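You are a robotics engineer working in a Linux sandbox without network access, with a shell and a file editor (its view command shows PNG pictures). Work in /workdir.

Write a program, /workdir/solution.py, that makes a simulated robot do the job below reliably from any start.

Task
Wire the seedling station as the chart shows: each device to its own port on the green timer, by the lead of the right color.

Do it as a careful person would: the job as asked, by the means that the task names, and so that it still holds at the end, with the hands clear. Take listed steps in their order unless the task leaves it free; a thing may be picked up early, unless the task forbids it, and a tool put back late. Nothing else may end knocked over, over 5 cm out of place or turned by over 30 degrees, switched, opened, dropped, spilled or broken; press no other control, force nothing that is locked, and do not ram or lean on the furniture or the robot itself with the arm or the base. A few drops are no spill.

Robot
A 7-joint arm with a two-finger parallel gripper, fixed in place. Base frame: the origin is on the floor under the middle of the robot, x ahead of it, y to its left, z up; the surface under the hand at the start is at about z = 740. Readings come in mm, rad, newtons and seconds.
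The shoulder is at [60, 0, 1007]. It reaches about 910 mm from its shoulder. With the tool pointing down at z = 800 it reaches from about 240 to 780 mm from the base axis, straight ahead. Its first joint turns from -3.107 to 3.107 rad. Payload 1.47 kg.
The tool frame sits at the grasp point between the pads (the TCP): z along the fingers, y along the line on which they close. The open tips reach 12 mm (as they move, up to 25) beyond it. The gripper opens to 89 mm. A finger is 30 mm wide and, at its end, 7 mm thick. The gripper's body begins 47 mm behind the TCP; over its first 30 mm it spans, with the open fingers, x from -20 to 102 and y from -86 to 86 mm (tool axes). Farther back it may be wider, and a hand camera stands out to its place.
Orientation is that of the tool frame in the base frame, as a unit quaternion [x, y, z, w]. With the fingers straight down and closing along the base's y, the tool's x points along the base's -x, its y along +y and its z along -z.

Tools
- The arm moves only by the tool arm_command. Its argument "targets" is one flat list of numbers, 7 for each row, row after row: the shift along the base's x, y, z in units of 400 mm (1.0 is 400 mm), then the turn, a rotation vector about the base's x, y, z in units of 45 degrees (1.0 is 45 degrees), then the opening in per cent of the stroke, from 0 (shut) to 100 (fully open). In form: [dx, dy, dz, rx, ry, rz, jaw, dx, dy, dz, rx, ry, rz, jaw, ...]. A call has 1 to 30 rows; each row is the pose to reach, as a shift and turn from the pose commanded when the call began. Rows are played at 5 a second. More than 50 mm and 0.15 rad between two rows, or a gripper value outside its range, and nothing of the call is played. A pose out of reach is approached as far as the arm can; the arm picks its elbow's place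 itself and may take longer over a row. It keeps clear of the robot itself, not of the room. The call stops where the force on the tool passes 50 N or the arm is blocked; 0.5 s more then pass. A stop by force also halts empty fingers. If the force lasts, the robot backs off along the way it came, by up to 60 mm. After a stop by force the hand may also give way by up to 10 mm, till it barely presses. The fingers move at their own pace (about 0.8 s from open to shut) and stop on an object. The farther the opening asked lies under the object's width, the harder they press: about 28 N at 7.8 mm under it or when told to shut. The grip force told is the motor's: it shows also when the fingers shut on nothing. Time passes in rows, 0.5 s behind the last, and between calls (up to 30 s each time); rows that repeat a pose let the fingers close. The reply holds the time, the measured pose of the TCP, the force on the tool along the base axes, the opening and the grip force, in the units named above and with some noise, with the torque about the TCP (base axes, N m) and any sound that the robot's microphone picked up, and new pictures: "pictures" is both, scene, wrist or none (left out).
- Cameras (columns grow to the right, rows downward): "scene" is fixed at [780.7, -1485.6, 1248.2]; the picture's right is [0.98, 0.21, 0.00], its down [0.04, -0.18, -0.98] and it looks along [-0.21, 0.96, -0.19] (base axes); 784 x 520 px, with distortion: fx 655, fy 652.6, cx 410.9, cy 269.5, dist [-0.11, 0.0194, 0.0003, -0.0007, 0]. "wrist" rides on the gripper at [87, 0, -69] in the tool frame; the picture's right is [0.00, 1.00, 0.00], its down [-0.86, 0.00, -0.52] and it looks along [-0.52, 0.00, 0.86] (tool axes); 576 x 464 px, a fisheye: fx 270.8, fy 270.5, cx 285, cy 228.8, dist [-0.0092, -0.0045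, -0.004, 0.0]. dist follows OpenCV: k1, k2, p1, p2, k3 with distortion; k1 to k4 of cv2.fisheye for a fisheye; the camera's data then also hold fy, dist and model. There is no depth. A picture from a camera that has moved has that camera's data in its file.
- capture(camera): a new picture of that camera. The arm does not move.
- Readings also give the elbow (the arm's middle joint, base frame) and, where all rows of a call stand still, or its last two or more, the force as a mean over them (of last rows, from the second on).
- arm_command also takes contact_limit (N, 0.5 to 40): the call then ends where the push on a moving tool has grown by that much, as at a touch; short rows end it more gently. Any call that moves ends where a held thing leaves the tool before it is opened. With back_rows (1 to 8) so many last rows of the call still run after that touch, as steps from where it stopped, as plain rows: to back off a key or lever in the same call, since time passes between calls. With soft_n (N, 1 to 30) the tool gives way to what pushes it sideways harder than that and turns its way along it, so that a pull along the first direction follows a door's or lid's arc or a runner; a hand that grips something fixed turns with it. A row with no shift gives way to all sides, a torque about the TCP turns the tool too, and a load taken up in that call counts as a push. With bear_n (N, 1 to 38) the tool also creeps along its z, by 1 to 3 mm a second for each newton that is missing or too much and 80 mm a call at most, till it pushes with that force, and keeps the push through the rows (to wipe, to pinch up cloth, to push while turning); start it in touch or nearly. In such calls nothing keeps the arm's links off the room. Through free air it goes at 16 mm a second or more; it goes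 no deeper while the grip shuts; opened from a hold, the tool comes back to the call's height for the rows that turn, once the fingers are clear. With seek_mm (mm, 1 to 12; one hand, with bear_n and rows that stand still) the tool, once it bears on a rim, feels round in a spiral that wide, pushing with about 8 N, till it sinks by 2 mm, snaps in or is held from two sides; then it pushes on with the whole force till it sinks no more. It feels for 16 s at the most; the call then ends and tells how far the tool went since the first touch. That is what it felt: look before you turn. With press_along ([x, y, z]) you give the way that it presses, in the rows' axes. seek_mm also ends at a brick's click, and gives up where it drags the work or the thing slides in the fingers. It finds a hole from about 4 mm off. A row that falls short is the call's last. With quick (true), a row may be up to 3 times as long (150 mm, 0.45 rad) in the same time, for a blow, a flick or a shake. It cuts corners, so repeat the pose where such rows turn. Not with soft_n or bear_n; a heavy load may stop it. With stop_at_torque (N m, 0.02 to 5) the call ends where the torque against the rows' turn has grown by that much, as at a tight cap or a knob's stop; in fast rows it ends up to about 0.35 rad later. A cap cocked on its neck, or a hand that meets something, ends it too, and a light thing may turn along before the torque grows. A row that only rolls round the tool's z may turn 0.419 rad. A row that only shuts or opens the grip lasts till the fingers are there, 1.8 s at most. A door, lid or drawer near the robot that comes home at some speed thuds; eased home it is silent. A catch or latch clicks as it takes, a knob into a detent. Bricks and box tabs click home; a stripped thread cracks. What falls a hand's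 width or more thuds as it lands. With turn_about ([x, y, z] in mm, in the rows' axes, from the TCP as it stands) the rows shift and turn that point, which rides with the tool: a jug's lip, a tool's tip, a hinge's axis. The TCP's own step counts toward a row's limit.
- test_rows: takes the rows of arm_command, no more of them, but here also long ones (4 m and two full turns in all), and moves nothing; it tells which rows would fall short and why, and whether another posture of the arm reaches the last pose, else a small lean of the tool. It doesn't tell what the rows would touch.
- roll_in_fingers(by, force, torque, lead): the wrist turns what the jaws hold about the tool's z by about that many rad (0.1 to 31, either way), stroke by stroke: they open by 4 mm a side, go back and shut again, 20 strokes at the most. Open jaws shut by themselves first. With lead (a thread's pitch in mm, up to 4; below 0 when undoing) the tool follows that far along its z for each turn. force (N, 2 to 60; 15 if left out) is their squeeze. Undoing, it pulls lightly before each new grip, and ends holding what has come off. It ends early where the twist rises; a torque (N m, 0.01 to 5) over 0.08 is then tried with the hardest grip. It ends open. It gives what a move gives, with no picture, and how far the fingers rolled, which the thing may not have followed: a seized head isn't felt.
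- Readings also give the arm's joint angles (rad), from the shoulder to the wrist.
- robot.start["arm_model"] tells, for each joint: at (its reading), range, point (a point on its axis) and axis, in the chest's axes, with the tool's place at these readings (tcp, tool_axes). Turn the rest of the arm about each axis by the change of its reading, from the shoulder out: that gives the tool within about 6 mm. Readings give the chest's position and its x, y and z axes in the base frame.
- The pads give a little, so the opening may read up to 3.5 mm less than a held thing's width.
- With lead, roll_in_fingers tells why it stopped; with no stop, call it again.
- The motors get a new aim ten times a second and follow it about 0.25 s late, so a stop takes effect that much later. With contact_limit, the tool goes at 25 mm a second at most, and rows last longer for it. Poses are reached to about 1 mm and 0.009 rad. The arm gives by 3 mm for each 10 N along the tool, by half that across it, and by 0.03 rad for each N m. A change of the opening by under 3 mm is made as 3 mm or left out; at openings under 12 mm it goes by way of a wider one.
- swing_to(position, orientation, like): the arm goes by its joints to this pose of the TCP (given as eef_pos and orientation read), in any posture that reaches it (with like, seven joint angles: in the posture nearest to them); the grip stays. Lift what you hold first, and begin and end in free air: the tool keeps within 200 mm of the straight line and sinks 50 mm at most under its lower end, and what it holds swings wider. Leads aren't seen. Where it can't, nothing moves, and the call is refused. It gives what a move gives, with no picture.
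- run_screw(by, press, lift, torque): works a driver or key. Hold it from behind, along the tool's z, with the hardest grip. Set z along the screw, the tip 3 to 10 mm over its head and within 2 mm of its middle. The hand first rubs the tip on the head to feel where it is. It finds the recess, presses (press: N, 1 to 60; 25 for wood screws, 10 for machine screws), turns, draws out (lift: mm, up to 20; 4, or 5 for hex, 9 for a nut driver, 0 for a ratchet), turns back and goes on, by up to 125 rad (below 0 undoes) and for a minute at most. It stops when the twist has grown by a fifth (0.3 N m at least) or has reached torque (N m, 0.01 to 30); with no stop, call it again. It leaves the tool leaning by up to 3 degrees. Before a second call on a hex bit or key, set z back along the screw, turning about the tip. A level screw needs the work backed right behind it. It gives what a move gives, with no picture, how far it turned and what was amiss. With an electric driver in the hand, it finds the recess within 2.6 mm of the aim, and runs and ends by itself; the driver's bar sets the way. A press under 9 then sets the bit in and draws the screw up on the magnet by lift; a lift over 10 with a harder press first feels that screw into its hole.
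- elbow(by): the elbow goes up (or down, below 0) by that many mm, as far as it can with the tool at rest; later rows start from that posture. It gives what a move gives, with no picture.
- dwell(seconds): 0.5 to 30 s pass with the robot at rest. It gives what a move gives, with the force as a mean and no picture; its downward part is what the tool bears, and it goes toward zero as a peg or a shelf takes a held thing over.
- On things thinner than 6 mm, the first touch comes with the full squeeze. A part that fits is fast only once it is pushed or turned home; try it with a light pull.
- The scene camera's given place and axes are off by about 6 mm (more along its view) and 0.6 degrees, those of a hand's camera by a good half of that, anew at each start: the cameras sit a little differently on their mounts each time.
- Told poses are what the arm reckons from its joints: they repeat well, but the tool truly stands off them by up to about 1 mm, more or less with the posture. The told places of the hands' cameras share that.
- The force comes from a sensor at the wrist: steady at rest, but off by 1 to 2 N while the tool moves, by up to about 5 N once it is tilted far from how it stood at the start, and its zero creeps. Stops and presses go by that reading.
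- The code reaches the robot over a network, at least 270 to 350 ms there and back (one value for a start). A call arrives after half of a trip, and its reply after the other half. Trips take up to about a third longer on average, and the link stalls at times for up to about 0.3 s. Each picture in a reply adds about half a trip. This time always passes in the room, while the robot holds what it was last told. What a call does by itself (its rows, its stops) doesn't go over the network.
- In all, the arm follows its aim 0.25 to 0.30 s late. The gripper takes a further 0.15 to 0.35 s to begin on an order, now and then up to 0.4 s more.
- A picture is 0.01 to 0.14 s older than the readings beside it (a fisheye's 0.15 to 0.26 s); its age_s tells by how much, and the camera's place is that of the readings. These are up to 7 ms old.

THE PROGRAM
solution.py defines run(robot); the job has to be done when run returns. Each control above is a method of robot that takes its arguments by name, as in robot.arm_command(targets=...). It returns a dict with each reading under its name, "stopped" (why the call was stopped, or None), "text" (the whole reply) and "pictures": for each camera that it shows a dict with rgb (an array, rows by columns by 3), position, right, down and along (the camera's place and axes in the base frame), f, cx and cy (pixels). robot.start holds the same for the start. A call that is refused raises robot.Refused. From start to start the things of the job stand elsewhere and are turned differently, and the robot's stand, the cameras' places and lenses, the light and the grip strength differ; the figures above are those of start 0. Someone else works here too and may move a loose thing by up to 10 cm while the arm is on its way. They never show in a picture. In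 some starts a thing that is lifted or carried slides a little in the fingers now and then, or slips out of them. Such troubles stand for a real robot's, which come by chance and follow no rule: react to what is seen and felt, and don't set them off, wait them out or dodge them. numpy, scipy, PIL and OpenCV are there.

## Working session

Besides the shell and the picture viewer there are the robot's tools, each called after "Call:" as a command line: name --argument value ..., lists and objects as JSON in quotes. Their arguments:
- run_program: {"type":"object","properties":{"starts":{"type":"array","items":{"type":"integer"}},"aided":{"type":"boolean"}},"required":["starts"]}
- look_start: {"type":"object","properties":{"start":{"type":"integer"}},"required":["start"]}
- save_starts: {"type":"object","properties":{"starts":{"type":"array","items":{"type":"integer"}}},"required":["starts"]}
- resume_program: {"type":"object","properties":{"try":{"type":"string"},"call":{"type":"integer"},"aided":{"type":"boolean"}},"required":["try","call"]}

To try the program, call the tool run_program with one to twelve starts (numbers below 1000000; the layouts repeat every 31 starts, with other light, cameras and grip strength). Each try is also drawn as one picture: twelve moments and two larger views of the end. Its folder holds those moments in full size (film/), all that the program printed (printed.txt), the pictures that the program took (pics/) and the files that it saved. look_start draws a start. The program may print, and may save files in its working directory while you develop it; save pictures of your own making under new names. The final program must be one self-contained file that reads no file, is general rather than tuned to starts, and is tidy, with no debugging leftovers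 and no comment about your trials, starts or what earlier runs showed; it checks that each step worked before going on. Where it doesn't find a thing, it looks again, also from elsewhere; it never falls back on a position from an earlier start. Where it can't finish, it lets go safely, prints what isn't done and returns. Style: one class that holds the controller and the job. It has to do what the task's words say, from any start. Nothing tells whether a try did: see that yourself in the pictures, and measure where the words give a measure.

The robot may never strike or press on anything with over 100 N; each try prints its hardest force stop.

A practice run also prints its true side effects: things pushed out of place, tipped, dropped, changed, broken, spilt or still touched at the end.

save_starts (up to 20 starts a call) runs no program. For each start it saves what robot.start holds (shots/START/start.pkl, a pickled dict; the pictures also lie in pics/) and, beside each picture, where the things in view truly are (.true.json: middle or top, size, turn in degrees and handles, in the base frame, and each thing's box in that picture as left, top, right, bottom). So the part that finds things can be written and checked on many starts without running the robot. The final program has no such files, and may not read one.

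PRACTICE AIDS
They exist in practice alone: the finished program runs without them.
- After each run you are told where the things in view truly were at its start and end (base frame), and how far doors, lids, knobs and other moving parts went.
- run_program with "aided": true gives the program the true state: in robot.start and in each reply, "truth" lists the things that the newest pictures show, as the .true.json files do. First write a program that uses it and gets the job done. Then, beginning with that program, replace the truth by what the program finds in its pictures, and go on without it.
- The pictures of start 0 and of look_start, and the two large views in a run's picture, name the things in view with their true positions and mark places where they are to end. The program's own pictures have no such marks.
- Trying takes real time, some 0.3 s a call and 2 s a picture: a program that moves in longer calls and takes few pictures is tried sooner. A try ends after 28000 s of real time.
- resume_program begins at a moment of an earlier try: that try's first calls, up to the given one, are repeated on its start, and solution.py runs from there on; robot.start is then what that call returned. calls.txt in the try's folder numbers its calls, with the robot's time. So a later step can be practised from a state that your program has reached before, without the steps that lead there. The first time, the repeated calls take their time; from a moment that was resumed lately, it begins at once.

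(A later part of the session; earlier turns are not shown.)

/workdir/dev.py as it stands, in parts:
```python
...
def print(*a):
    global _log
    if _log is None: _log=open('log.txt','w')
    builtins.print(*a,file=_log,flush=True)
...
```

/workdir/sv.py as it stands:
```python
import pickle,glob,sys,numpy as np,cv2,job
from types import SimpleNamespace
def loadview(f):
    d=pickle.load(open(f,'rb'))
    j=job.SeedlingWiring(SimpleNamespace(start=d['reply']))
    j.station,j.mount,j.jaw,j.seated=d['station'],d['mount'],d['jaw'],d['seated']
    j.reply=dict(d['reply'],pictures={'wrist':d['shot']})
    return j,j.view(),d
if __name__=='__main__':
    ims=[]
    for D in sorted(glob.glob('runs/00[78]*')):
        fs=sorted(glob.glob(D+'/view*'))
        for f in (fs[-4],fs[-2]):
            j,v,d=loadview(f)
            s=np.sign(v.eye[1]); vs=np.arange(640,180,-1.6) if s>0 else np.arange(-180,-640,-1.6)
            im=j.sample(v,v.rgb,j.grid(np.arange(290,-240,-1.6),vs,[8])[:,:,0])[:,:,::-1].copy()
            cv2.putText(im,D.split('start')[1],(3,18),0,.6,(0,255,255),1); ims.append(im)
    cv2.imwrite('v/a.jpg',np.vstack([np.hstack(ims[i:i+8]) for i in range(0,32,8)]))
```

View /workdir/v/a.jpg

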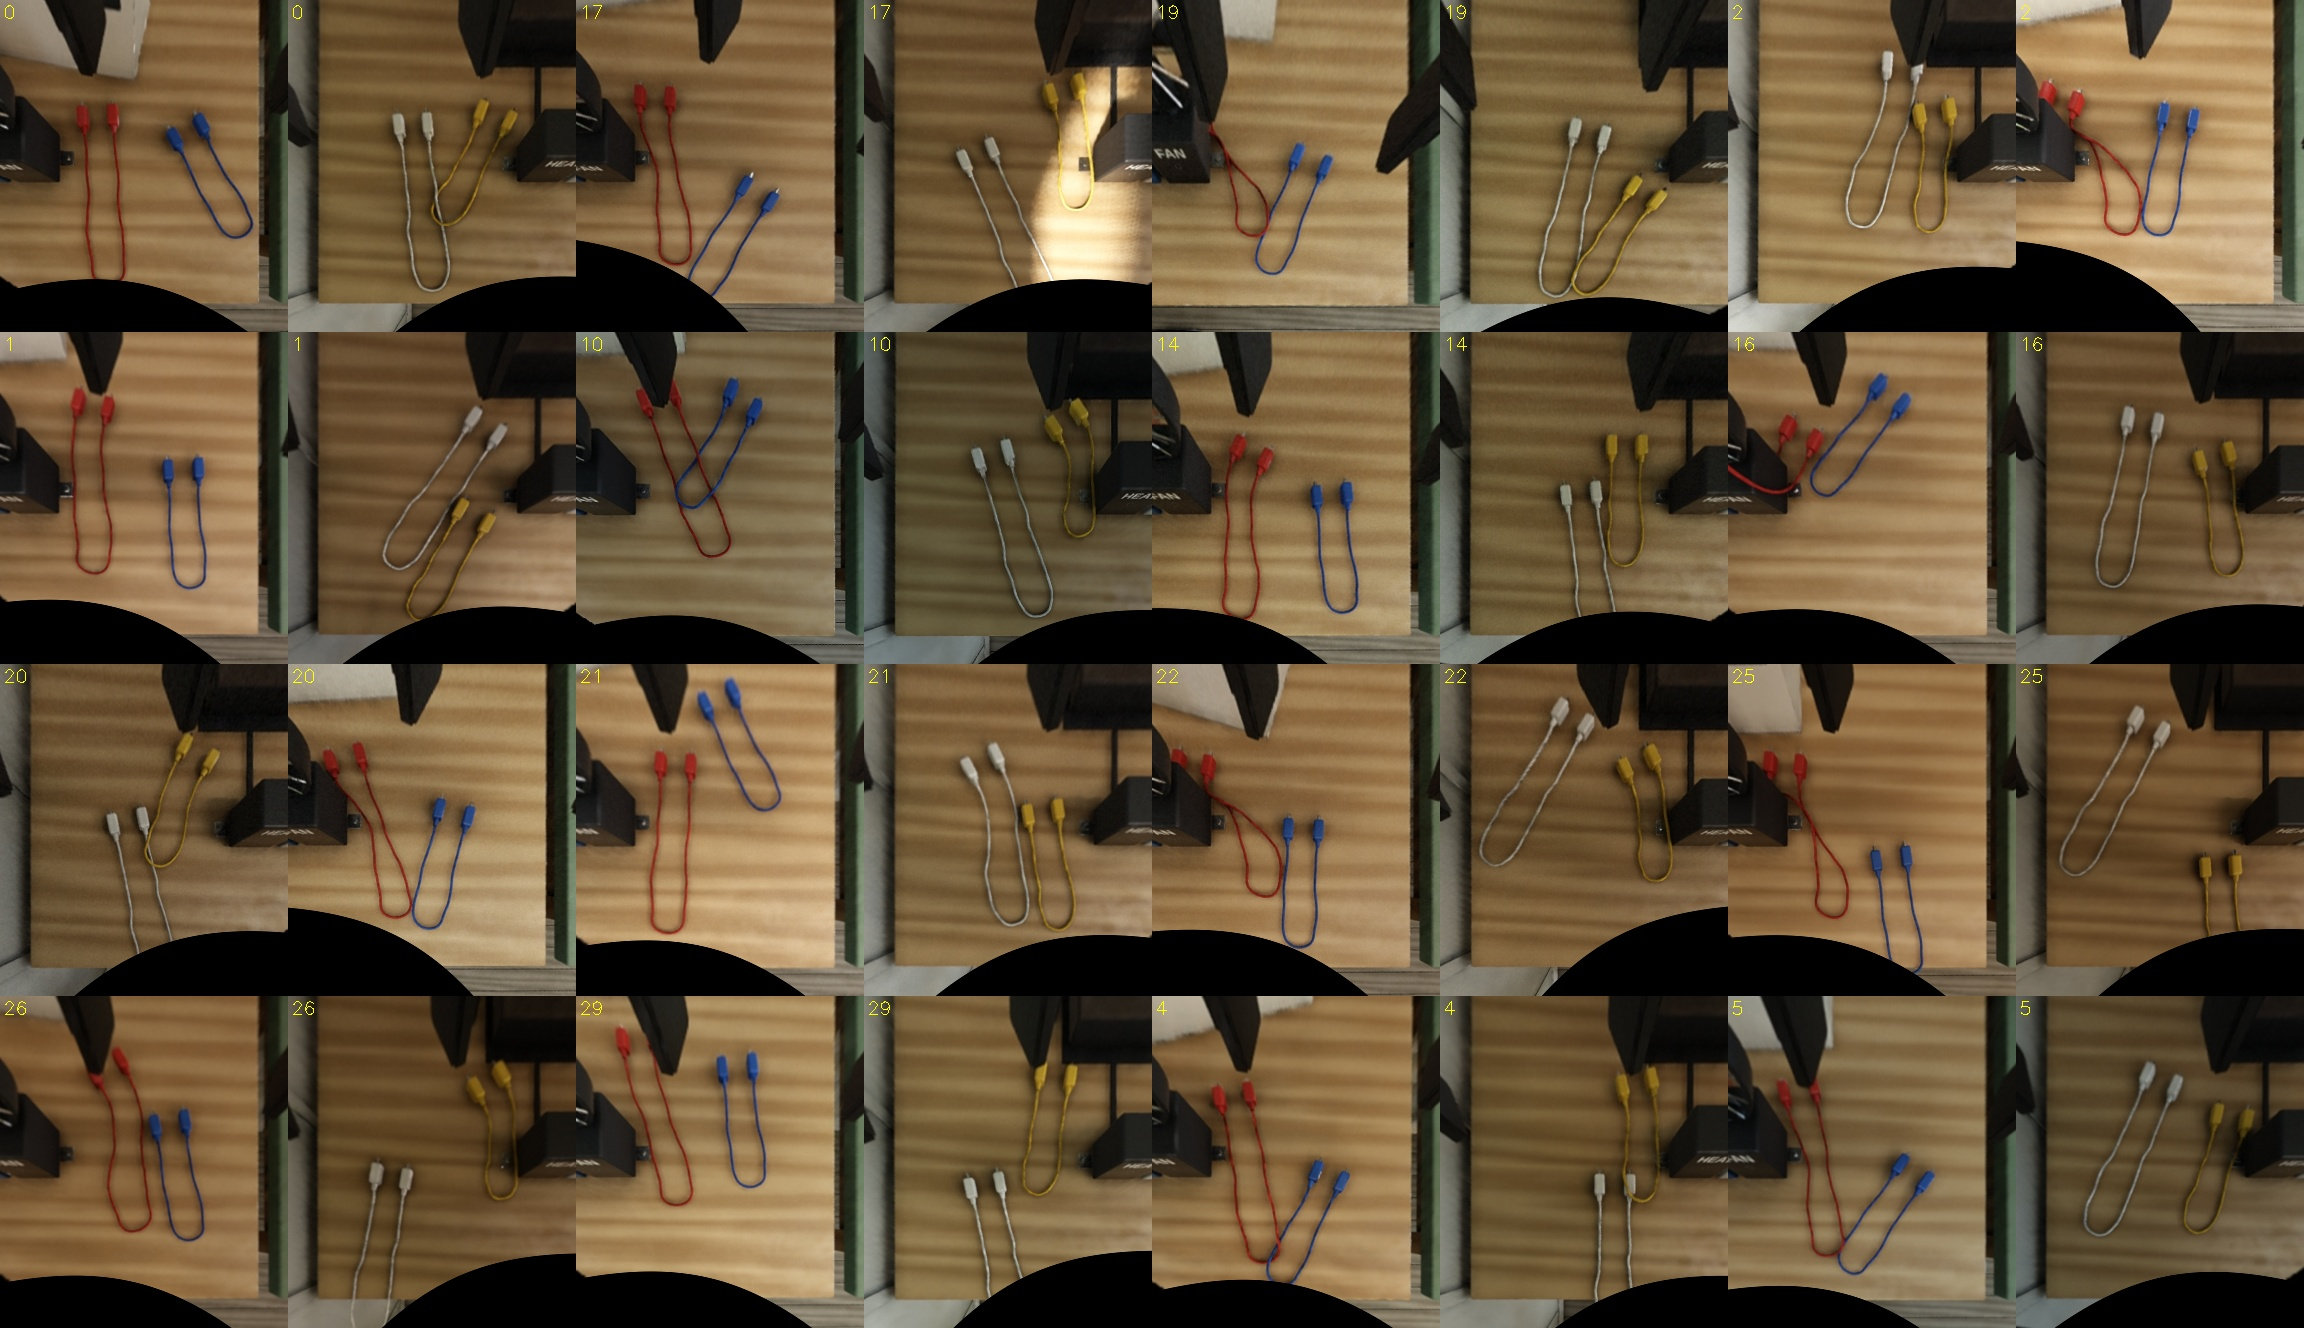

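```bash
cd /workdir; python3 - <<'E'
from sv import *
ims=[]
fs=sorted(glob.glob('runs/008_start16/view*'))
for f in (fs[0],fs[4],fs[-4],fs[-3]):
    j,v,d=loadview(f); ims.append(v.rgb[::-1,::-1,::-1])
top=np.hstack(ims[:3])
sc=[]
for s,box in ((0,(300,130,380,230)),(13,(290,100,410,250)),(3,(300,100,420,250)),(16,(320,110,440,260))):
    im=cv2.imread(f'shots/{s}/pics/000_scene.png')[box[1]:box[3],box[0]:box[2]]
    sc.append(cv2.resize(im,(288,464),interpolation=cv2.INTER_CUBIC))
cv2.imwrite('v/a.jpg',np.vstack([top,np.hstack([ims[3]]+sc)]))
print([t for t in d['truth']] if d['truth'] else None) if 0 else None
for t in loadview(fs[-4])[2]['truth'] if isinstance(d['truth'],list) else loadview(fs[-4])[2]['truth']['things']:
    if 'red' in t['name']: print(t)
E
```

```text
{'name': 'red lead', 'centre': [611.0, 234.0, 820.0], 'corners': [[664.0, 262.0, 748.0], [591.0, 291.0, 832.0], [596.0, 181.0, 830.0], [679.0, 216.0, 748.0]], 'top_z': 920.0}
{'name': 'red plug', 'centre': [687.0, 269.0, 748.0], 'size': [16.0, 16.0, 52.0], 'yaw': -72.0, 'tilt': 90, 'foot_top_z': [740.0, 756.0]}
{'name': 'red plug', 'centre': [702.0, 224.0, 748.0], 'size': [16.0, 16.0, 52.0], 'yaw': -72.0, 'tilt': 90, 'foot_top_z': [740.0, 756.0]}
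```

View /workdir/v/a.jpg

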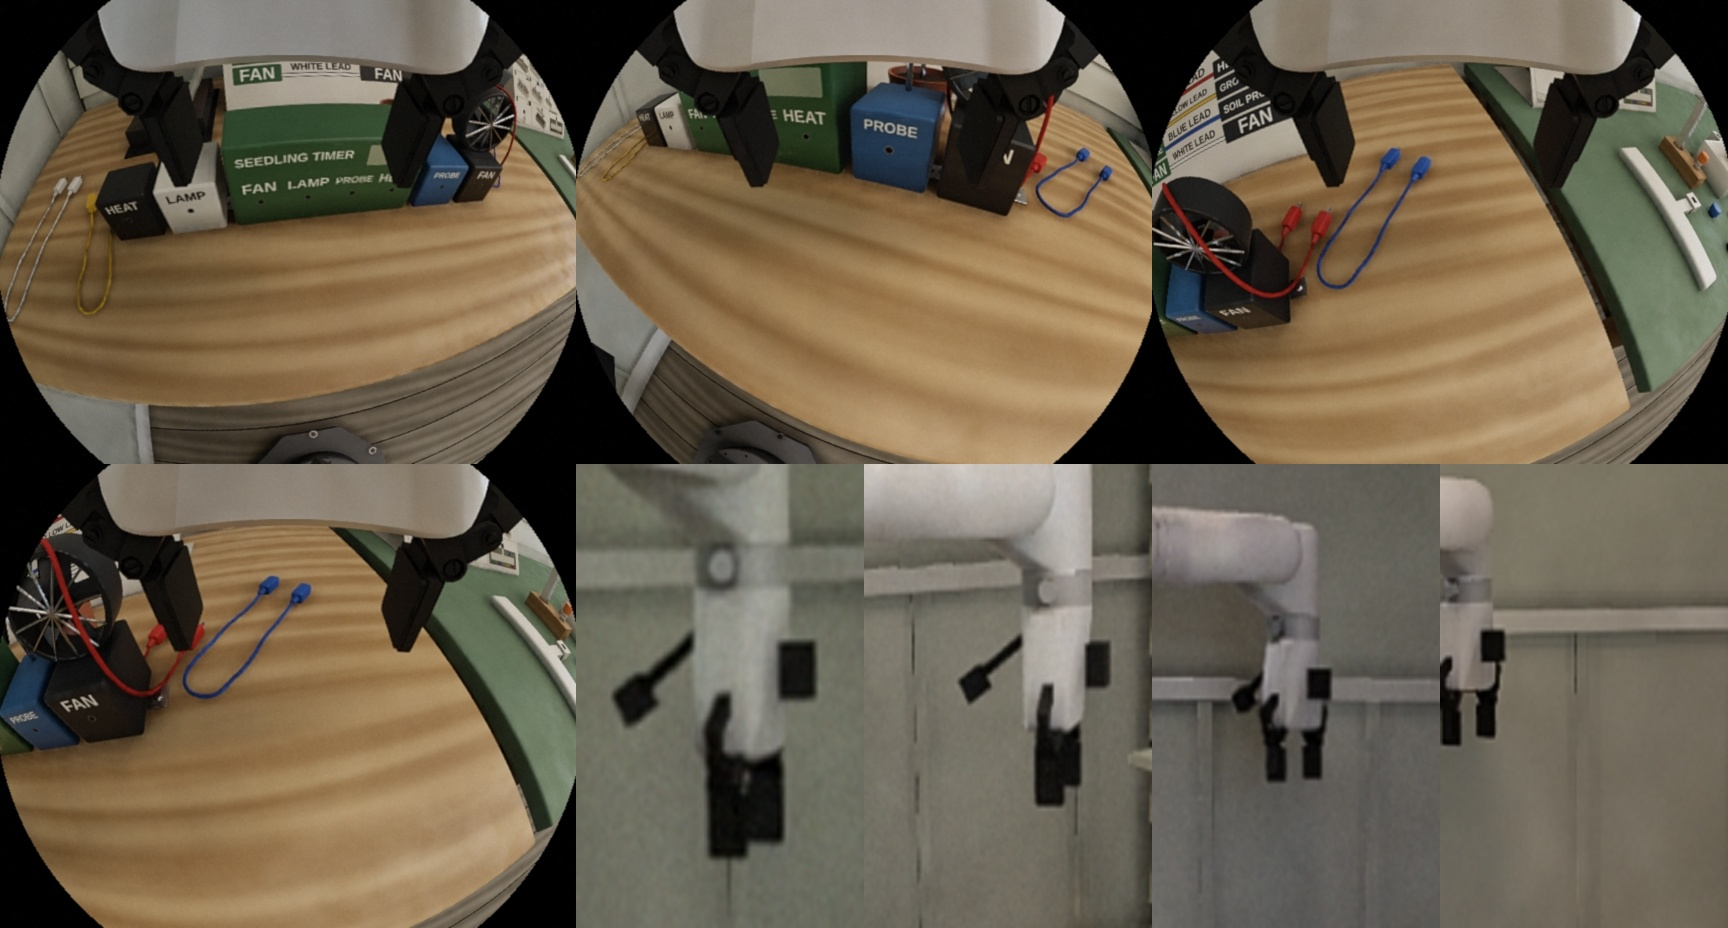

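```bash
cd /workdir && ls && cat build.sh && cat parts/00_head.py parts/10_motion.py
```

```text
__pycache__
build.sh
cal0.py
dev.py
geo.py
job.py
mont.py
parts
pics
proto.py
runs
sheet.py
shots
solution.py
st0.pkl
st0.py
start0
sv.py
v
wire.py
cd /workdir; cat parts/*.py > job.py
"""Wires the seedling station: four leads, each from a timer port to its device.

Places are given in the station's frame, in mm: u into the front faces, v to
the left along them, h above the table, from the foot of the timer's front.
A hand pose is (u, v, h, yaw, tilt) of the point that holds a plug's axis; yaw
is where a held plug points, and tilt leans the fingers that way (degrees).
"""
from types import SimpleNamespace

import cv2
import numpy as np
from scipy import ndimage
from scipy.optimize import least_squares
from scipy.spatial.transform import Rotation


class SeedlingWiring:
    # The station: its sockets from left to right, and the wiring on its chart.
    SOCKETS = {"heat mat": 236.5, "grow lamp": 157.5, "timer FAN": 78.0, "timer LAMP": 26.0,
               "timer PROBE": -26.0, "timer HEAT": -78.0, "soil probe": -157.5, "fan": -236.5}
    CHART = {"red": ("timer HEAT", "heat mat"), "yellow": ("timer LAMP", "grow lamp"),
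             "blue": ("timer PROBE", "soil probe"), "white": ("timer FAN", "fan")}
    SOCKET_HEIGHT = 40.0
    TABLE_Z = 740.0
    BENCH = (-195.0, 300.0, -580.0, 590.0)
    # Solids as (u0, u1, v0, v1, h0, h1).
    SOLIDS = np.array([
        (0, 80, -108, 108, 0, 115),       # timer
        (0, 60, 204, 269, 0, 76),         # heat mat controller
        (0, 80, 125, 190, 0, 76),         # lamp base
        (0, 80, -190, -125, 0, 76),       # probe box
        (0, 80, -269, -204, 0, 76),       # fan base
        (33, 70, -291, -182, 100, 162),   # fan ring
        (33, 70, -278, -195, 76, 186),
        (102, 184, -197, -115, 0, 72),    # pot
        (50, 150, -163, -151, 72, 135),   # probe wire
        (48, 110, 150, 165, 76, 190),     # lamp arm
        (100, 330, 150, 165, 160, 340),
        (185, 380, 165, 308, 0, 62),      # seed tray
        (26, 54, 269, 290, 0, 7),         # screw tabs
        (26, 54, -290, -269, 0, 7),
    ], float)

    # The robot.
    SHOULDER = np.array([60.0, 0.0, 1007.0])
    GRIP_DEPTH = 20.5    # from the TCP to a held plug's axis
    TIP_DEPTH = 25.0     # from the TCP to the tips, at small openings
    STROKE = 89.0
    TILT = 10.0
    TRAVEL_HEIGHT = 150.0
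    LANE = -85.0         # u of the free lane in front of the station

    def __init__(self, robot):
        self.robot = robot
        self.reply = robot.start
        self.station = np.zeros(3)       # x, y and yaw in the base frame
        self.mount = np.zeros(6)         # correction of the wrist camera's turn and place
        self.jaw = self.STROKE
        self.aim_place = np.array(robot.start["eef_pos"], float)
        self.aim_turn = Rotation.from_quat(robot.start["orientation"])
        self.aim_yaw = self.unwound_yaw()
        self.seated = {}

    # ------------------------------------------------------------------ frames

    @staticmethod
    def heading(yaw):
        return np.array([np.cos(np.radians(yaw)), np.sin(np.radians(yaw))])

    @staticmethod
    def wrap(angle):
        return (angle + 180.0) % 360.0 - 180.0

    @staticmethod
    def tool_turn(yaw, tilt):
        return Rotation.from_euler("ZY", [yaw, 180.0 - tilt], degrees=True)

    def station_frame(self, station=None):
        x, y, yaw = self.station if station is None else station
        return np.array([x, y, self.TABLE_Z]), Rotation.from_euler("z", yaw, degrees=True)

    def to_base(self, pose):
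        """The TCP's place and turn in the base frame for a hand pose."""
        origin, frame = self.station_frame()
        turn = frame * self.tool_turn(pose[3], pose[4])
        return origin + frame.apply(pose[:3]) - turn.apply([0, 0, self.GRIP_DEPTH]), turn

    def to_pose(self, place, turn):
        origin, frame = self.station_frame()
        axes = (frame.inv() * turn).as_matrix()
        near = self.aim_yaw - self.station[2]
        yaw = near + self.wrap(np.degrees(np.arctan2(-axes[0, 1], axes[1, 1])) - near)
        tilt = np.degrees(np.arctan2(axes[:2, 2] @ self.heading(yaw), -axes[2, 2]))
        point = frame.inv().apply(place + turn.apply([0, 0, self.GRIP_DEPTH]) - origin)
        return np.r_[point, yaw, tilt]

    def aim(self):
        return self.to_pose(self.aim_place, self.aim_turn)

    def measured(self):
        return self.to_pose(np.array(self.reply["eef_pos"]),
                            Rotation.from_quat(self.reply["orientation"]))

    def force(self):
        force = self.reply.get("mean force", self.reply["force"])
        return self.station_frame()[1].inv().apply(force)

    def shoulder(self):
        origin, frame = self.station_frame()
        return frame.inv().apply(self.SHOULDER - origin)

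    def bearing(self, point):
        """The direction in which a point lies from the shoulder."""
        du, dv = np.asarray(point[:2]) - self.shoulder()[:2]
        return np.degrees(np.arctan2(dv, du))

    def unwound_yaw(self):
        """The hand's yaw in the base frame, with the whole turns that the last joint has made."""
        axes = self.aim_turn.as_matrix()
        yaw = np.degrees(np.arctan2(-axes[0, 1], axes[1, 1]))
        dx, dy = (self.aim_place - self.SHOULDER)[:2]
        near = np.degrees(np.arctan2(dy, dx) + np.pi - self.reply["joint angles"][6])
        return near + self.wrap(yaw - near)

    def wound(self, pose, slack=12.0):
        """The pose with the whole turns of yaw that the last joint allows, nearest to the present.

        The joint's stops lie where the hand points straight away from the shoulder;
        the elbow makes up for a little slack beyond them.
        """
        bearing = self.bearing(pose)
        offset = self.wrap(pose[3] - bearing)
        yaws = [bearing + turn for turn in (offset, offset + 360) if -slack <= turn <= 360 + slack]
        return np.r_[pose[:3], min(yaws, key=lambda yaw: abs(yaw - self.aim()[3])), pose[4]]

    def stretch(self, pose):
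        """The distance from the shoulder to the wrist."""
        along = np.r_[np.sin(np.radians(pose[4])) * self.heading(pose[3]),
                      -np.cos(np.radians(pose[4]))]
        span = pose[:3] - (247 + self.GRIP_DEPTH) * along - self.shoulder()
        axial = span @ along
        return np.hypot(np.linalg.norm(span - axial * along) - 76, axial)

    def in_reach(self, pose):
        return 165 < self.stretch(pose) < 632

    # ------------------------------------------------------------------ motion

    def move(self, *poses, jaw=None, step=45.0, rest=0, picture=False, **options):
        """Goes through the poses in straight lines; tells whether it got to the last."""
        self.jaw = self.jaw if jaw is None else jaw
        path, last = [], self.aim()
        for pose in map(np.asarray, poses):
            change = pose - last
            turn = np.radians(np.hypot(*change[3:]))
            count = int(np.ceil(max(1, (np.linalg.norm(change[:3]) + 25 * turn) / step, turn / 0.14)))
            path += [last + change * (i + 1) / count for i in range(count)]
            last = pose
        path += [last] * max(rest, 2 * picture, not path)
        for first in range(0, len(path), 30):
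            if picture and first + 30 >= len(path):
                options["pictures"] = "wrist"
            if not self.play(path[first:first + 30], options):
                return False
        return True

    def play(self, path, options):
        """Sends one call and keeps track of the pose that the arm was last told."""
        goals = [self.to_base(pose) for pose in path]
        rows = [np.r_[(place - self.aim_place) / 400,
                      (turn * self.aim_turn.inv()).as_rotvec() / (np.pi / 4),
                      np.clip(100 * self.jaw / self.STROKE, 0, 100)] for place, turn in goals]
        self.reply = self.robot.arm_command(targets=np.ravel(rows).tolist(), **options)
        arrived = not self.reply["stopped"] and "out of reach" not in self.reply["text"]
        if arrived:
            self.aim_place, self.aim_turn = goals[-1]
            self.aim_yaw = path[-1][3] + self.station[2]
        else:
            self.aim_place = np.array(self.reply["eef_pos"], float)
            self.aim_turn = Rotation.from_quat(self.reply["orientation"])
            self.aim_yaw = self.unwound_yaw()
        return arrived

    def pulled_in(self, pose):
        """The pose, brought toward the shoulder or away from it till the arm reaches it."""
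        pose = np.array(pose, float)
        outward = self.heading(self.bearing(pose))
        for _ in range(100):
            if self.in_reach(pose):
                break
            pose[:2] += outward * (5 if self.stretch(pose) < 400 else -5)
        return pose

    def travel(self, goal, **options):
        """Takes the empty hand to a pose, by way of the lane where the way is not free."""
        start, goal = self.aim(), self.wound(np.array(goal, float))
        if self.way_is_free([start, goal]):
            return self.move(goal, **options)
        height = max(self.TRAVEL_HEIGHT, min(start[2], goal[2]))
        up, over = (self.pulled_in(np.r_[p[:2], max(p[2], height), p[3:]]) for p in (start, goal))
        if self.way_is_free([up, over]):
            return self.move(up, over, goal, **options)
        leave, enter = (self.pulled_in(np.r_[min(p[0], self.LANE), p[1], height, p[3], 0])
                        for p in (up, over))
        lane = [self.pulled_in(leave + (enter - leave) * share) for share in np.linspace(0, 1, 5)]
        return self.move(up, *lane, over, goal, **options)

    def hand_solids(self, jaw):
        """The hand as boxes in the tool frame, at an opening in mm."""
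        half = jaw / 2
        tip = self.TIP_DEPTH - 13 * max(0.0, (jaw - 20) / 69) ** 2
        boxes = [(-38, 38, -52, 52, -160, -70), (30, 103, -20, 20, -110, -47)]
        for side in (-1, 1):
            for reach, top, bottom in ((7, tip - 20, tip), (14, tip - 48, tip - 16),
                                       (26, tip - 75, tip - 42), (45, -100, tip - 62)):
                boxes.append((-16, 16, *sorted((side * half, side * (half + reach))), top, bottom))
        return np.array(boxes, float)

    def hand_points(self, jaw):
        """Points on the hand's surface, from the grip point, in the tool's axes."""
        points = []
        for box in self.hand_solids(jaw).reshape(-1, 3, 2):
            ticks = [np.linspace(low, high, 2 + int((high - low) // 22)) for low, high in box]
            points.append(np.stack(np.meshgrid(*ticks), -1).reshape(-1, 3))
        return np.vstack(points) - [0, 0, self.GRIP_DEPTH]

    def distance_to_station(self, points):
        points = np.asarray(points)[..., None, :]
        outside = np.maximum(self.SOLIDS[:, 0::2] - points, points - self.SOLIDS[:, 1::2])
        return np.linalg.norm(np.maximum(outside, 0), axis=-1).min(-1)

    def clearance(self, pose, jaw):
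        points = self.tool_turn(pose[3], pose[4]).apply(self.hand_points(jaw)) + pose[:3]
        return self.distance_to_station(points).min()

    def way_is_free(self, poses, jaw=None, margin=15.0):
        jaw = self.STROKE if jaw is None else jaw
        for start, goal in zip(poses, poses[1:]):
            change = goal - start
            count = 2 + int(max(np.linalg.norm(change[:3]) / 20, abs(change[3]) / 10))
            for pose in np.linspace(start, goal, count)[1:]:
                if not self.in_reach(pose) or self.clearance(pose, jaw) < margin:
                    return False
                if abs(change[3]) > 60 and pose[2] < 110:
                    return False
        return True
```

```bash
cd /workdir && cat parts/20_camera.py parts/30_station.py parts/99_tail.py && cat dev.py sv.py mont.py solution.py
```

```text
    # ------------------------------------------------------------------ camera

    def view(self, shot=None, station=None, mount=None):
        """A wrist picture with its corrected camera, in the station's frame."""
        shot = self.reply["pictures"]["wrist"] if shot is None else shot
        mount = self.mount if mount is None else mount
        origin, frame = self.station_frame(station)
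        told = np.array([shot["right"], shot["down"], shot["along"]], float)
        axes = Rotation.from_rotvec(mount[:3]).as_matrix() @ told @ frame.as_matrix()
        eye = frame.inv().apply(shot["position"] + mount[3:] @ told - origin)
        return SimpleNamespace(shot=shot, rgb=shot["rgb"], axes=axes, eye=eye, jaw=self.jaw)

    def look(self, pose=None, **options):
        """The view from a pose, or from as near to it as the arm got."""
        if pose is None or not self.travel(pose, picture=True, **options):
            self.move(picture=True)
        if "wrist" not in self.reply.get("pictures", {}):
            return self.view(self.robot.capture(camera="wrist")["pictures"]["wrist"])
        return self.view()

    @staticmethod
    def lens(shot, angle):
        return angle * np.polyval([*shot["dist"][3::-1], 1.0], angle * angle)

    def project(self, view, points):
        shot = view.shot
        x, y, z = np.moveaxis((points - view.eye) @ view.axes.T, -1, 0)
        radius = np.hypot(x, y) + 1e-9
        scale = self.lens(shot, np.minimum(np.arctan2(radius, z), 1.4)) / radius
        return np.stack([shot["cx"] + shot["f"] * scale * x, shot["cy"] + shot["fy"] * scale * y], -1)

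    def rays(self, view, pixels):
        shot = view.shot
        x, y = (pixels[..., 0] - shot["cx"]) / shot["f"], (pixels[..., 1] - shot["cy"]) / shot["fy"]
        radius = np.hypot(x, y) + 1e-9
        angle = radius
        for _ in range(4):
            angle = angle * radius / self.lens(shot, np.minimum(angle, 1.4))
        side = np.sin(angle) / radius
        return np.stack([side * x, side * y, np.cos(angle)], -1) @ view.axes

    def sample(self, view, image, points):
        """An image's values where a grid of points shows in it."""
        pixels = self.project(view, points).astype(np.float32)
        return cv2.remap(image, pixels[..., 0], pixels[..., 1], cv2.INTER_LINEAR)

    @staticmethod
    def grid(us, vs, hs):
        return np.stack(np.meshgrid(us, vs, hs, indexing="ij"), -1).astype(float)

    @staticmethod
    def above(value, level, width):
        """A soft threshold."""
        return 0.5 + 0.5 * np.tanh((value - level) / (2 * width))

    # ------------------------------------------------------------------ the station

    def guess_station(self, shot):
        """Fits the colours of the row of boxes to a picture: (score, [x, y, yaw])."""
        view = self.view(shot, station=np.zeros(3))
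        image = cv2.GaussianBlur(view.rgb.astype(np.float32), (0, 0), 1.0) + 6
        r, g, b = np.log(image).transpose(2, 0, 1)
        light, above = image.mean(2), self.above
        wood = above(r - b, 0.35, 0.08) * above(r - g, 0.05, 0.04) * above(light, 45, 8)
        green = above(g - r, 0.18, 0.05) * above(g - b, 0.1, 0.05)
        blue = above(b - r, 0.45, 0.1) * above(b - g, 0.1, 0.05)
        white = above(0.4, abs(r - b), 0.06) * above(0.18, abs(r - g), 0.04) * above(light, 85, 10)
        dark = above(65, light, 8) * above(light, 10, 2) * (1 - green) * (1 - blue)
        across = np.linspace(-100, 100, 9)
        parts = [(green, 3.0, self.grid([6, 40, 74], across, [114])),
                 (green, 1.0, self.grid([0], across, [8, 40])),
                 (blue, 1.5, self.grid([6, 40, 74], [-183, -157, -131], [75])),
                 (white, 1.5, self.grid([6, 35, 74], [183, 157, 131], [75])),
                 (dark, 1.0, self.grid([6, 30, 54], [210, 236, 262], [75])),
                 (dark, 0.5, self.grid([5, 25], [-210, -236, -262], [75])),
                 (wood, 2.0, self.grid([-12, -80], np.linspace(-260, 260, 12), [0]))]

        def scores(guesses):
            x, y, yaw = guesses.T[:, :, None]
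            cos, sin = np.cos(np.radians(yaw)), np.sin(np.radians(yaw))
            total = 0.0
            for mask, weight, points in parts:
                u, v, h = points.reshape(-1, 3).T
                placed = np.stack([x + cos * u - sin * v, y + sin * u + cos * v, 0 * x + h], -1)
                total = total + weight * self.sample(view, mask, placed).mean(1)
            return total

        rays = self.rays(view, 6.0 * np.argwhere(green[::6, ::6] > 0.6)[:, ::-1])
        rays = rays[rays[:, 2] < -0.1]
        seeds = (view.eye + rays * (114 - view.eye[2]) / rays[:, 2:])[:, :2]
        seeds = 25 * np.unique(np.round(seeds[np.hypot(*seeds.T) < 900] / 25), axis=0)
        if not len(seeds):
            return 0.0, np.zeros(3)
        guesses = np.array([[*(seed - 40 * self.heading(yaw)), yaw] for seed in seeds
                            for yaw in np.degrees(np.arctan2(*seed[::-1])) + np.arange(-50, 51, 6)])
        steps = self.grid(*[np.arange(-2, 3)] * 3).reshape(-1, 3) * [1, 1, 0.23]
        results = []
        for guess in guesses[np.argsort(-scores(guesses))[:5]]:
            for size in (12, 6, 3, 1.5):
                near = scores(guess + size * steps)
                guess = guess + size * steps[near.argmax()]
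            results.append((near.max(), guess))
        return max(results, key=lambda result: result[0])

    def find_sockets(self, view, names, span):
        """The pixels of those sockets that show as rings within span mm of their places."""
        pitch, size = 0.4, 15
        y, x = np.mgrid[-size:size + 1, -size:size + 1] * pitch
        radius = np.hypot(x, y)
        disc = radius < 6
        shapes = [disc, x, y] + [np.exp(-0.5 * ((radius - r) / 0.6) ** 2) for r in np.arange(0, 6.1, 0.75)]
        basis = np.linalg.qr(np.array([(shape * disc).ravel() for shape in shapes]).T)[0]
        kernels = basis.T.reshape(-1, *disc.shape).astype(np.float32)
        grey = view.rgb.astype(np.float32).mean(2)
        ticks = np.arange(-span - 6, span + 6.1, pitch)
        found = {}
        for name in names:
            points = self.grid([0], self.SOCKETS[name] + ticks, self.SOCKET_HEIGHT + ticks)[0]
            patch = self.sample(view, grey, points)
            patch -= patch.mean()
            energy = [cv2.filter2D(patch, -1, kernel) ** 2 for kernel in kernels]
            total = cv2.filter2D(patch * patch, -1, disc.astype(np.float32)) - sum(energy[:3])
            roundness = (sum(energy[3:]) / (total + 2.0 * disc.sum()))[size:-size, size:-size]
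            peak = np.array(np.unravel_index(roundness.argmax(), roundness.shape))
            if roundness.max() > 0.7 and peak.min() > 0 and peak.max() < len(roundness) - 1:
                near = roundness[peak[0] - 1:peak[0] + 2, peak[1] - 1:peak[1] + 2]
                shift = [(a - c) / (2 * (a - 2 * b + c)) for a, b, c in (near[:, 1], near[1])]
                point = points[tuple(peak + size)] + np.r_[0, shift] * pitch
                found[name] = self.project(view, point)
        return found

    def socket_place(self, name):
        return np.array([0.0, self.SOCKETS[name], self.SOCKET_HEIGHT])

    def fit_station(self, sightings):
        """Fits the station's place and the camera's mount to (shot, sockets) pairs.

        Returns how many sockets then lie where they were seen.
        """
        guess = self.station.copy()

        def misses(x):
            return np.vstack([
                self.project(self.view(shot, x[:3], x[3:]), np.array([*map(self.socket_place, found)]))
                - np.array([*found.values()]) for shot, found in sightings if found])

        def residuals(x):
            return np.r_[misses(x).ravel() / 0.5, (x[:3] - guess) / [30, 30, 5], x[3:6] / 0.005, x[6:] / [3, 3, 6]]

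        x = np.r_[self.station, self.mount]
        for loss in ("soft_l1", "cauchy"):
            x = least_squares(residuals, x, loss=loss, f_scale=2.0, x_scale="jac").x
        self.station, self.mount = x[:3], x[3:]
        return int((np.linalg.norm(misses(x), axis=1) < 1.5).sum())

    def find_station(self):
        """Finds the station by its colours, then measures it by its sockets."""
        score, guess = self.guess_station(self.robot.start["pictures"]["wrist"])
        for bearing in (20, -25, 60, -60):
            if score > 6.0:
                break
            pose = np.r_[self.SHOULDER[:2] + 330 * self.heading(bearing), 340, bearing + 15, 0]
            self.move(self.wound(pose))
            score, guess = self.guess_station(self.look().shot)
        if score <= 6.0:
            return False
        self.station = guess
        for _ in range(3):
            side = 1 if self.aim()[3] - self.bearing(self.aim()) > 180 else -1
            overview = self.look(self.pulled_in([-100, side * 60, 170, -side * 10, 5]))
            score, guess = self.guess_station(overview.shot)
            if score > 6.0:
                self.station = guess
            sightings = []
            for v, h, yaw, span in ((30, 95, -15, 14), (170, 80, -5, 6), (-40, 85, -35, 5), (-170, 80, 20, 5)):
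                view = self.look(self.pulled_in([-90, side * v, h, side * yaw, self.TILT]))
                sightings.append((view.shot, self.find_sockets(view, self.SOCKETS, span)))
                if len(sightings[0][1]) < 3:
                    break
                matched = self.fit_station(sightings)
            else:
                if matched >= 12:
                    return True
        return False


def run(robot):
    SeedlingWiring(robot).work()
import pickle, time, builtins, numpy as np
_log=None
def print(*a):
    global _log
    if _log is None: _log=open('log.txt','w')
    builtins.print(*a,file=_log,flush=True)
class Spy:
    """Logs each call of the robot."""
    def __init__(s,robot):
        s._r=robot; s.start=robot.start; s.Refused=robot.Refused; s.n=0; s.log=[]
    def __getattr__(s,name):
        f=getattr(s._r,name)
        def g(**k):
            o=f(**k); s.n+=1
            extra=[l for l in o['text'].split('\n') if not l.startswith(('chest','elbow','joints allow','t:','eef_pos','orientation','force','mean force','torque','opening','finger_force','joint angles'))]
            job=getattr(s,'job',None)
            if 'eef_pos' in o and job is not None:
                from scipy.spatial.transform import Rotation
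                m=job.to_pose(np.array(o['eef_pos']),Rotation.from_quat(o['orientation']))
                F=job.station_frame()[1].inv().apply(o.get('mean force',o['force']))
                print(f"  #{s.n} {name[:4]} t={o['t']} at={m.round(1).tolist()} F={F.round(1).tolist()} w={o['opening']} q3/7={o['joint angles'][2]},{o['joint angles'][6]}",'PIC' if o.get('pictures') else '',' | '.join(x[:110] for x in extra))
            else: print(f'  #{s.n} {name}',o['text'][:300])
            return o
        return g
def instrument(cls):
    import sys; sys.modules[cls.__module__].print=print
    class Dev(cls):
        def __init__(s,robot):
            spy=Spy(robot); super().__init__(spy); spy.job=s; s._seen=set(); s._keep=[]
        def view(s,shot=None,station=None,mount=None):
            v=super().view(shot,station,mount)
            if station is None and id(v.shot) not in s._seen:
                s._seen.add(id(v.shot)); s._keep.append(v.shot)
                d=dict(shot=v.shot,station=s.station.copy(),mount=s.mount.copy(),jaw=s.jaw,truth=s.reply.get('truth'),seated=dict(s.seated),pose=s.measured(),reply={k:x for k,x in s.reply.items() if k!='pictures'})
                pickle.dump(d,open(f'view_{s.robot.n:03d}.pkl','wb'))
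            return v
    return Dev
import pickle,glob,sys,numpy as np,cv2,job
from types import SimpleNamespace
def loadview(f):
    d=pickle.load(open(f,'rb'))
    j=job.SeedlingWiring(SimpleNamespace(start=d['reply']))
    j.station,j.mount,j.jaw,j.seated=d['station'],d['mount'],d['jaw'],d['seated']
    j.reply=dict(d['reply'],pictures={'wrist':d['shot']})
    return j,j.view(),d
if __name__=='__main__':
    ims=[]
    for D in sorted(glob.glob('runs/00[78]*')):
        fs=sorted(glob.glob(D+'/view*'))
        for f in (fs[-4],fs[-2]):
            j,v,d=loadview(f)
            s=np.sign(v.eye[1]); vs=np.arange(640,180,-1.6) if s>0 else np.arange(-180,-640,-1.6)
            im=j.sample(v,v.rgb,j.grid(np.arange(290,-240,-1.6),vs,[8])[:,:,0])[:,:,::-1].copy()
            cv2.putText(im,D.split('start')[1],(3,18),0,.6,(0,255,255),1); ims.append(im)
    cv2.imwrite('v/a.jpg',np.vstack([np.hstack(ims[i:i+8]) for i in range(0,32,8)]))
import sys,cv2,numpy as np
out=sys.argv[1]; cols=int(sys.argv[2]); sc=float(sys.argv[3]); fs=sys.argv[4:]
ims=[]
for f in fs:
    im=cv2.imread(f)
    if 'wrist' in f: im=im[::-1,::-1].copy()
    im=cv2.resize(im,(int(576*sc),int(464*sc)),interpolation=cv2.INTER_CUBIC if sc>1 else cv2.INTER_AREA)
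    cv2.putText(im,f.split('/')[-1][:12],(5,20),0,.6,(0,255,255),1); ims.append(im)
while len(ims)%cols: ims.append(ims[0]*0)
cv2.imwrite(out,np.vstack([np.hstack(ims[i:i+cols]) for i in range(0,len(ims),cols)]))
import sys; sys.path.insert(0,'/workdir')
import numpy as np, job, dev
def run(robot):
    j=dev.instrument(job.SeedlingWiring)(robot)
    ok=j.find_station(); dev.print('station',ok,j.station.round(2),j.mount.round(4))
    side=1 if j.aim()[1]>0 else -1
    for s in (side,-side):
        j.look(j.pulled_in([0,s*440,170,j.bearing([0,s*440])-s*25,0]))
        j.look(j.pulled_in([-30,s*400,110,j.bearing([0,s*400])-s*25,5]))
```

```bash
cd /workdir && python sv.py && cat proto.py | head -120; nproc; free -g
```

```text
import numpy as np
from scipy.spatial.transform import Rotation as Rot
def pose(yaw,pitch=0):
    return Rot.from_euler('z',yaw,degrees=True)*Rot.from_euler('y',-pitch,degrees=True)*Rot.from_quat([0,1,0,0])
def brief(o):
    keep=[l for l in o['text'].split('\n') if not l.startswith(('chest','elbow','joints allow'))]
    print(' | '.join(keep), '| STOP' if o['stopped'] else '')
class C:
    def __init__(s,r):
        s.r=r; s.p=np.array(r.start['eef_pos'],float); s.R=Rot.from_quat(r.start['orientation']); s.j=100
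    def sync(s,o):
        s.p=np.array(o['eef_pos'],float); s.R=Rot.from_quat(o['orientation'])
    def move(s,p=None,R=None,j=None,pics=None,step=40,hold=2,**k):
        R=R or s.R; j=s.j if j is None else j; p=s.p if p is None else p
        d=np.array(p,float)-s.p; rv=(R*s.R.inv()).as_rotvec()
        n=int(max(1,np.ceil(np.linalg.norm(d)/step),np.ceil(np.linalg.norm(rv)/0.13)))
        rows=[]
        for i in list(range(1,n+1))+[n]*hold:
            rows+=list(d*i/n/400)+list(rv*i/n/(np.pi/4))+[j]
        if pics: k['pictures']=pics
        o=s.r.arm_command(targets=[float(x) for x in rows],**k)
        s.p=np.array(p,float); s.R=R; s.j=j
        if o['stopped'] or 'out of reach' in o['text']: s.sync(o)
        brief(o); return o
    def grip_at(s,g,yaw,tilt,**k):
        R=pose(yaw,tilt); return s.move(np.array(g)-R.apply([0,0,20.5]),R,**k)
2
               total        used        free      shared  buff/cache   available
Mem:               3           0           3           0           0           3
Swap:              0           0           0
```

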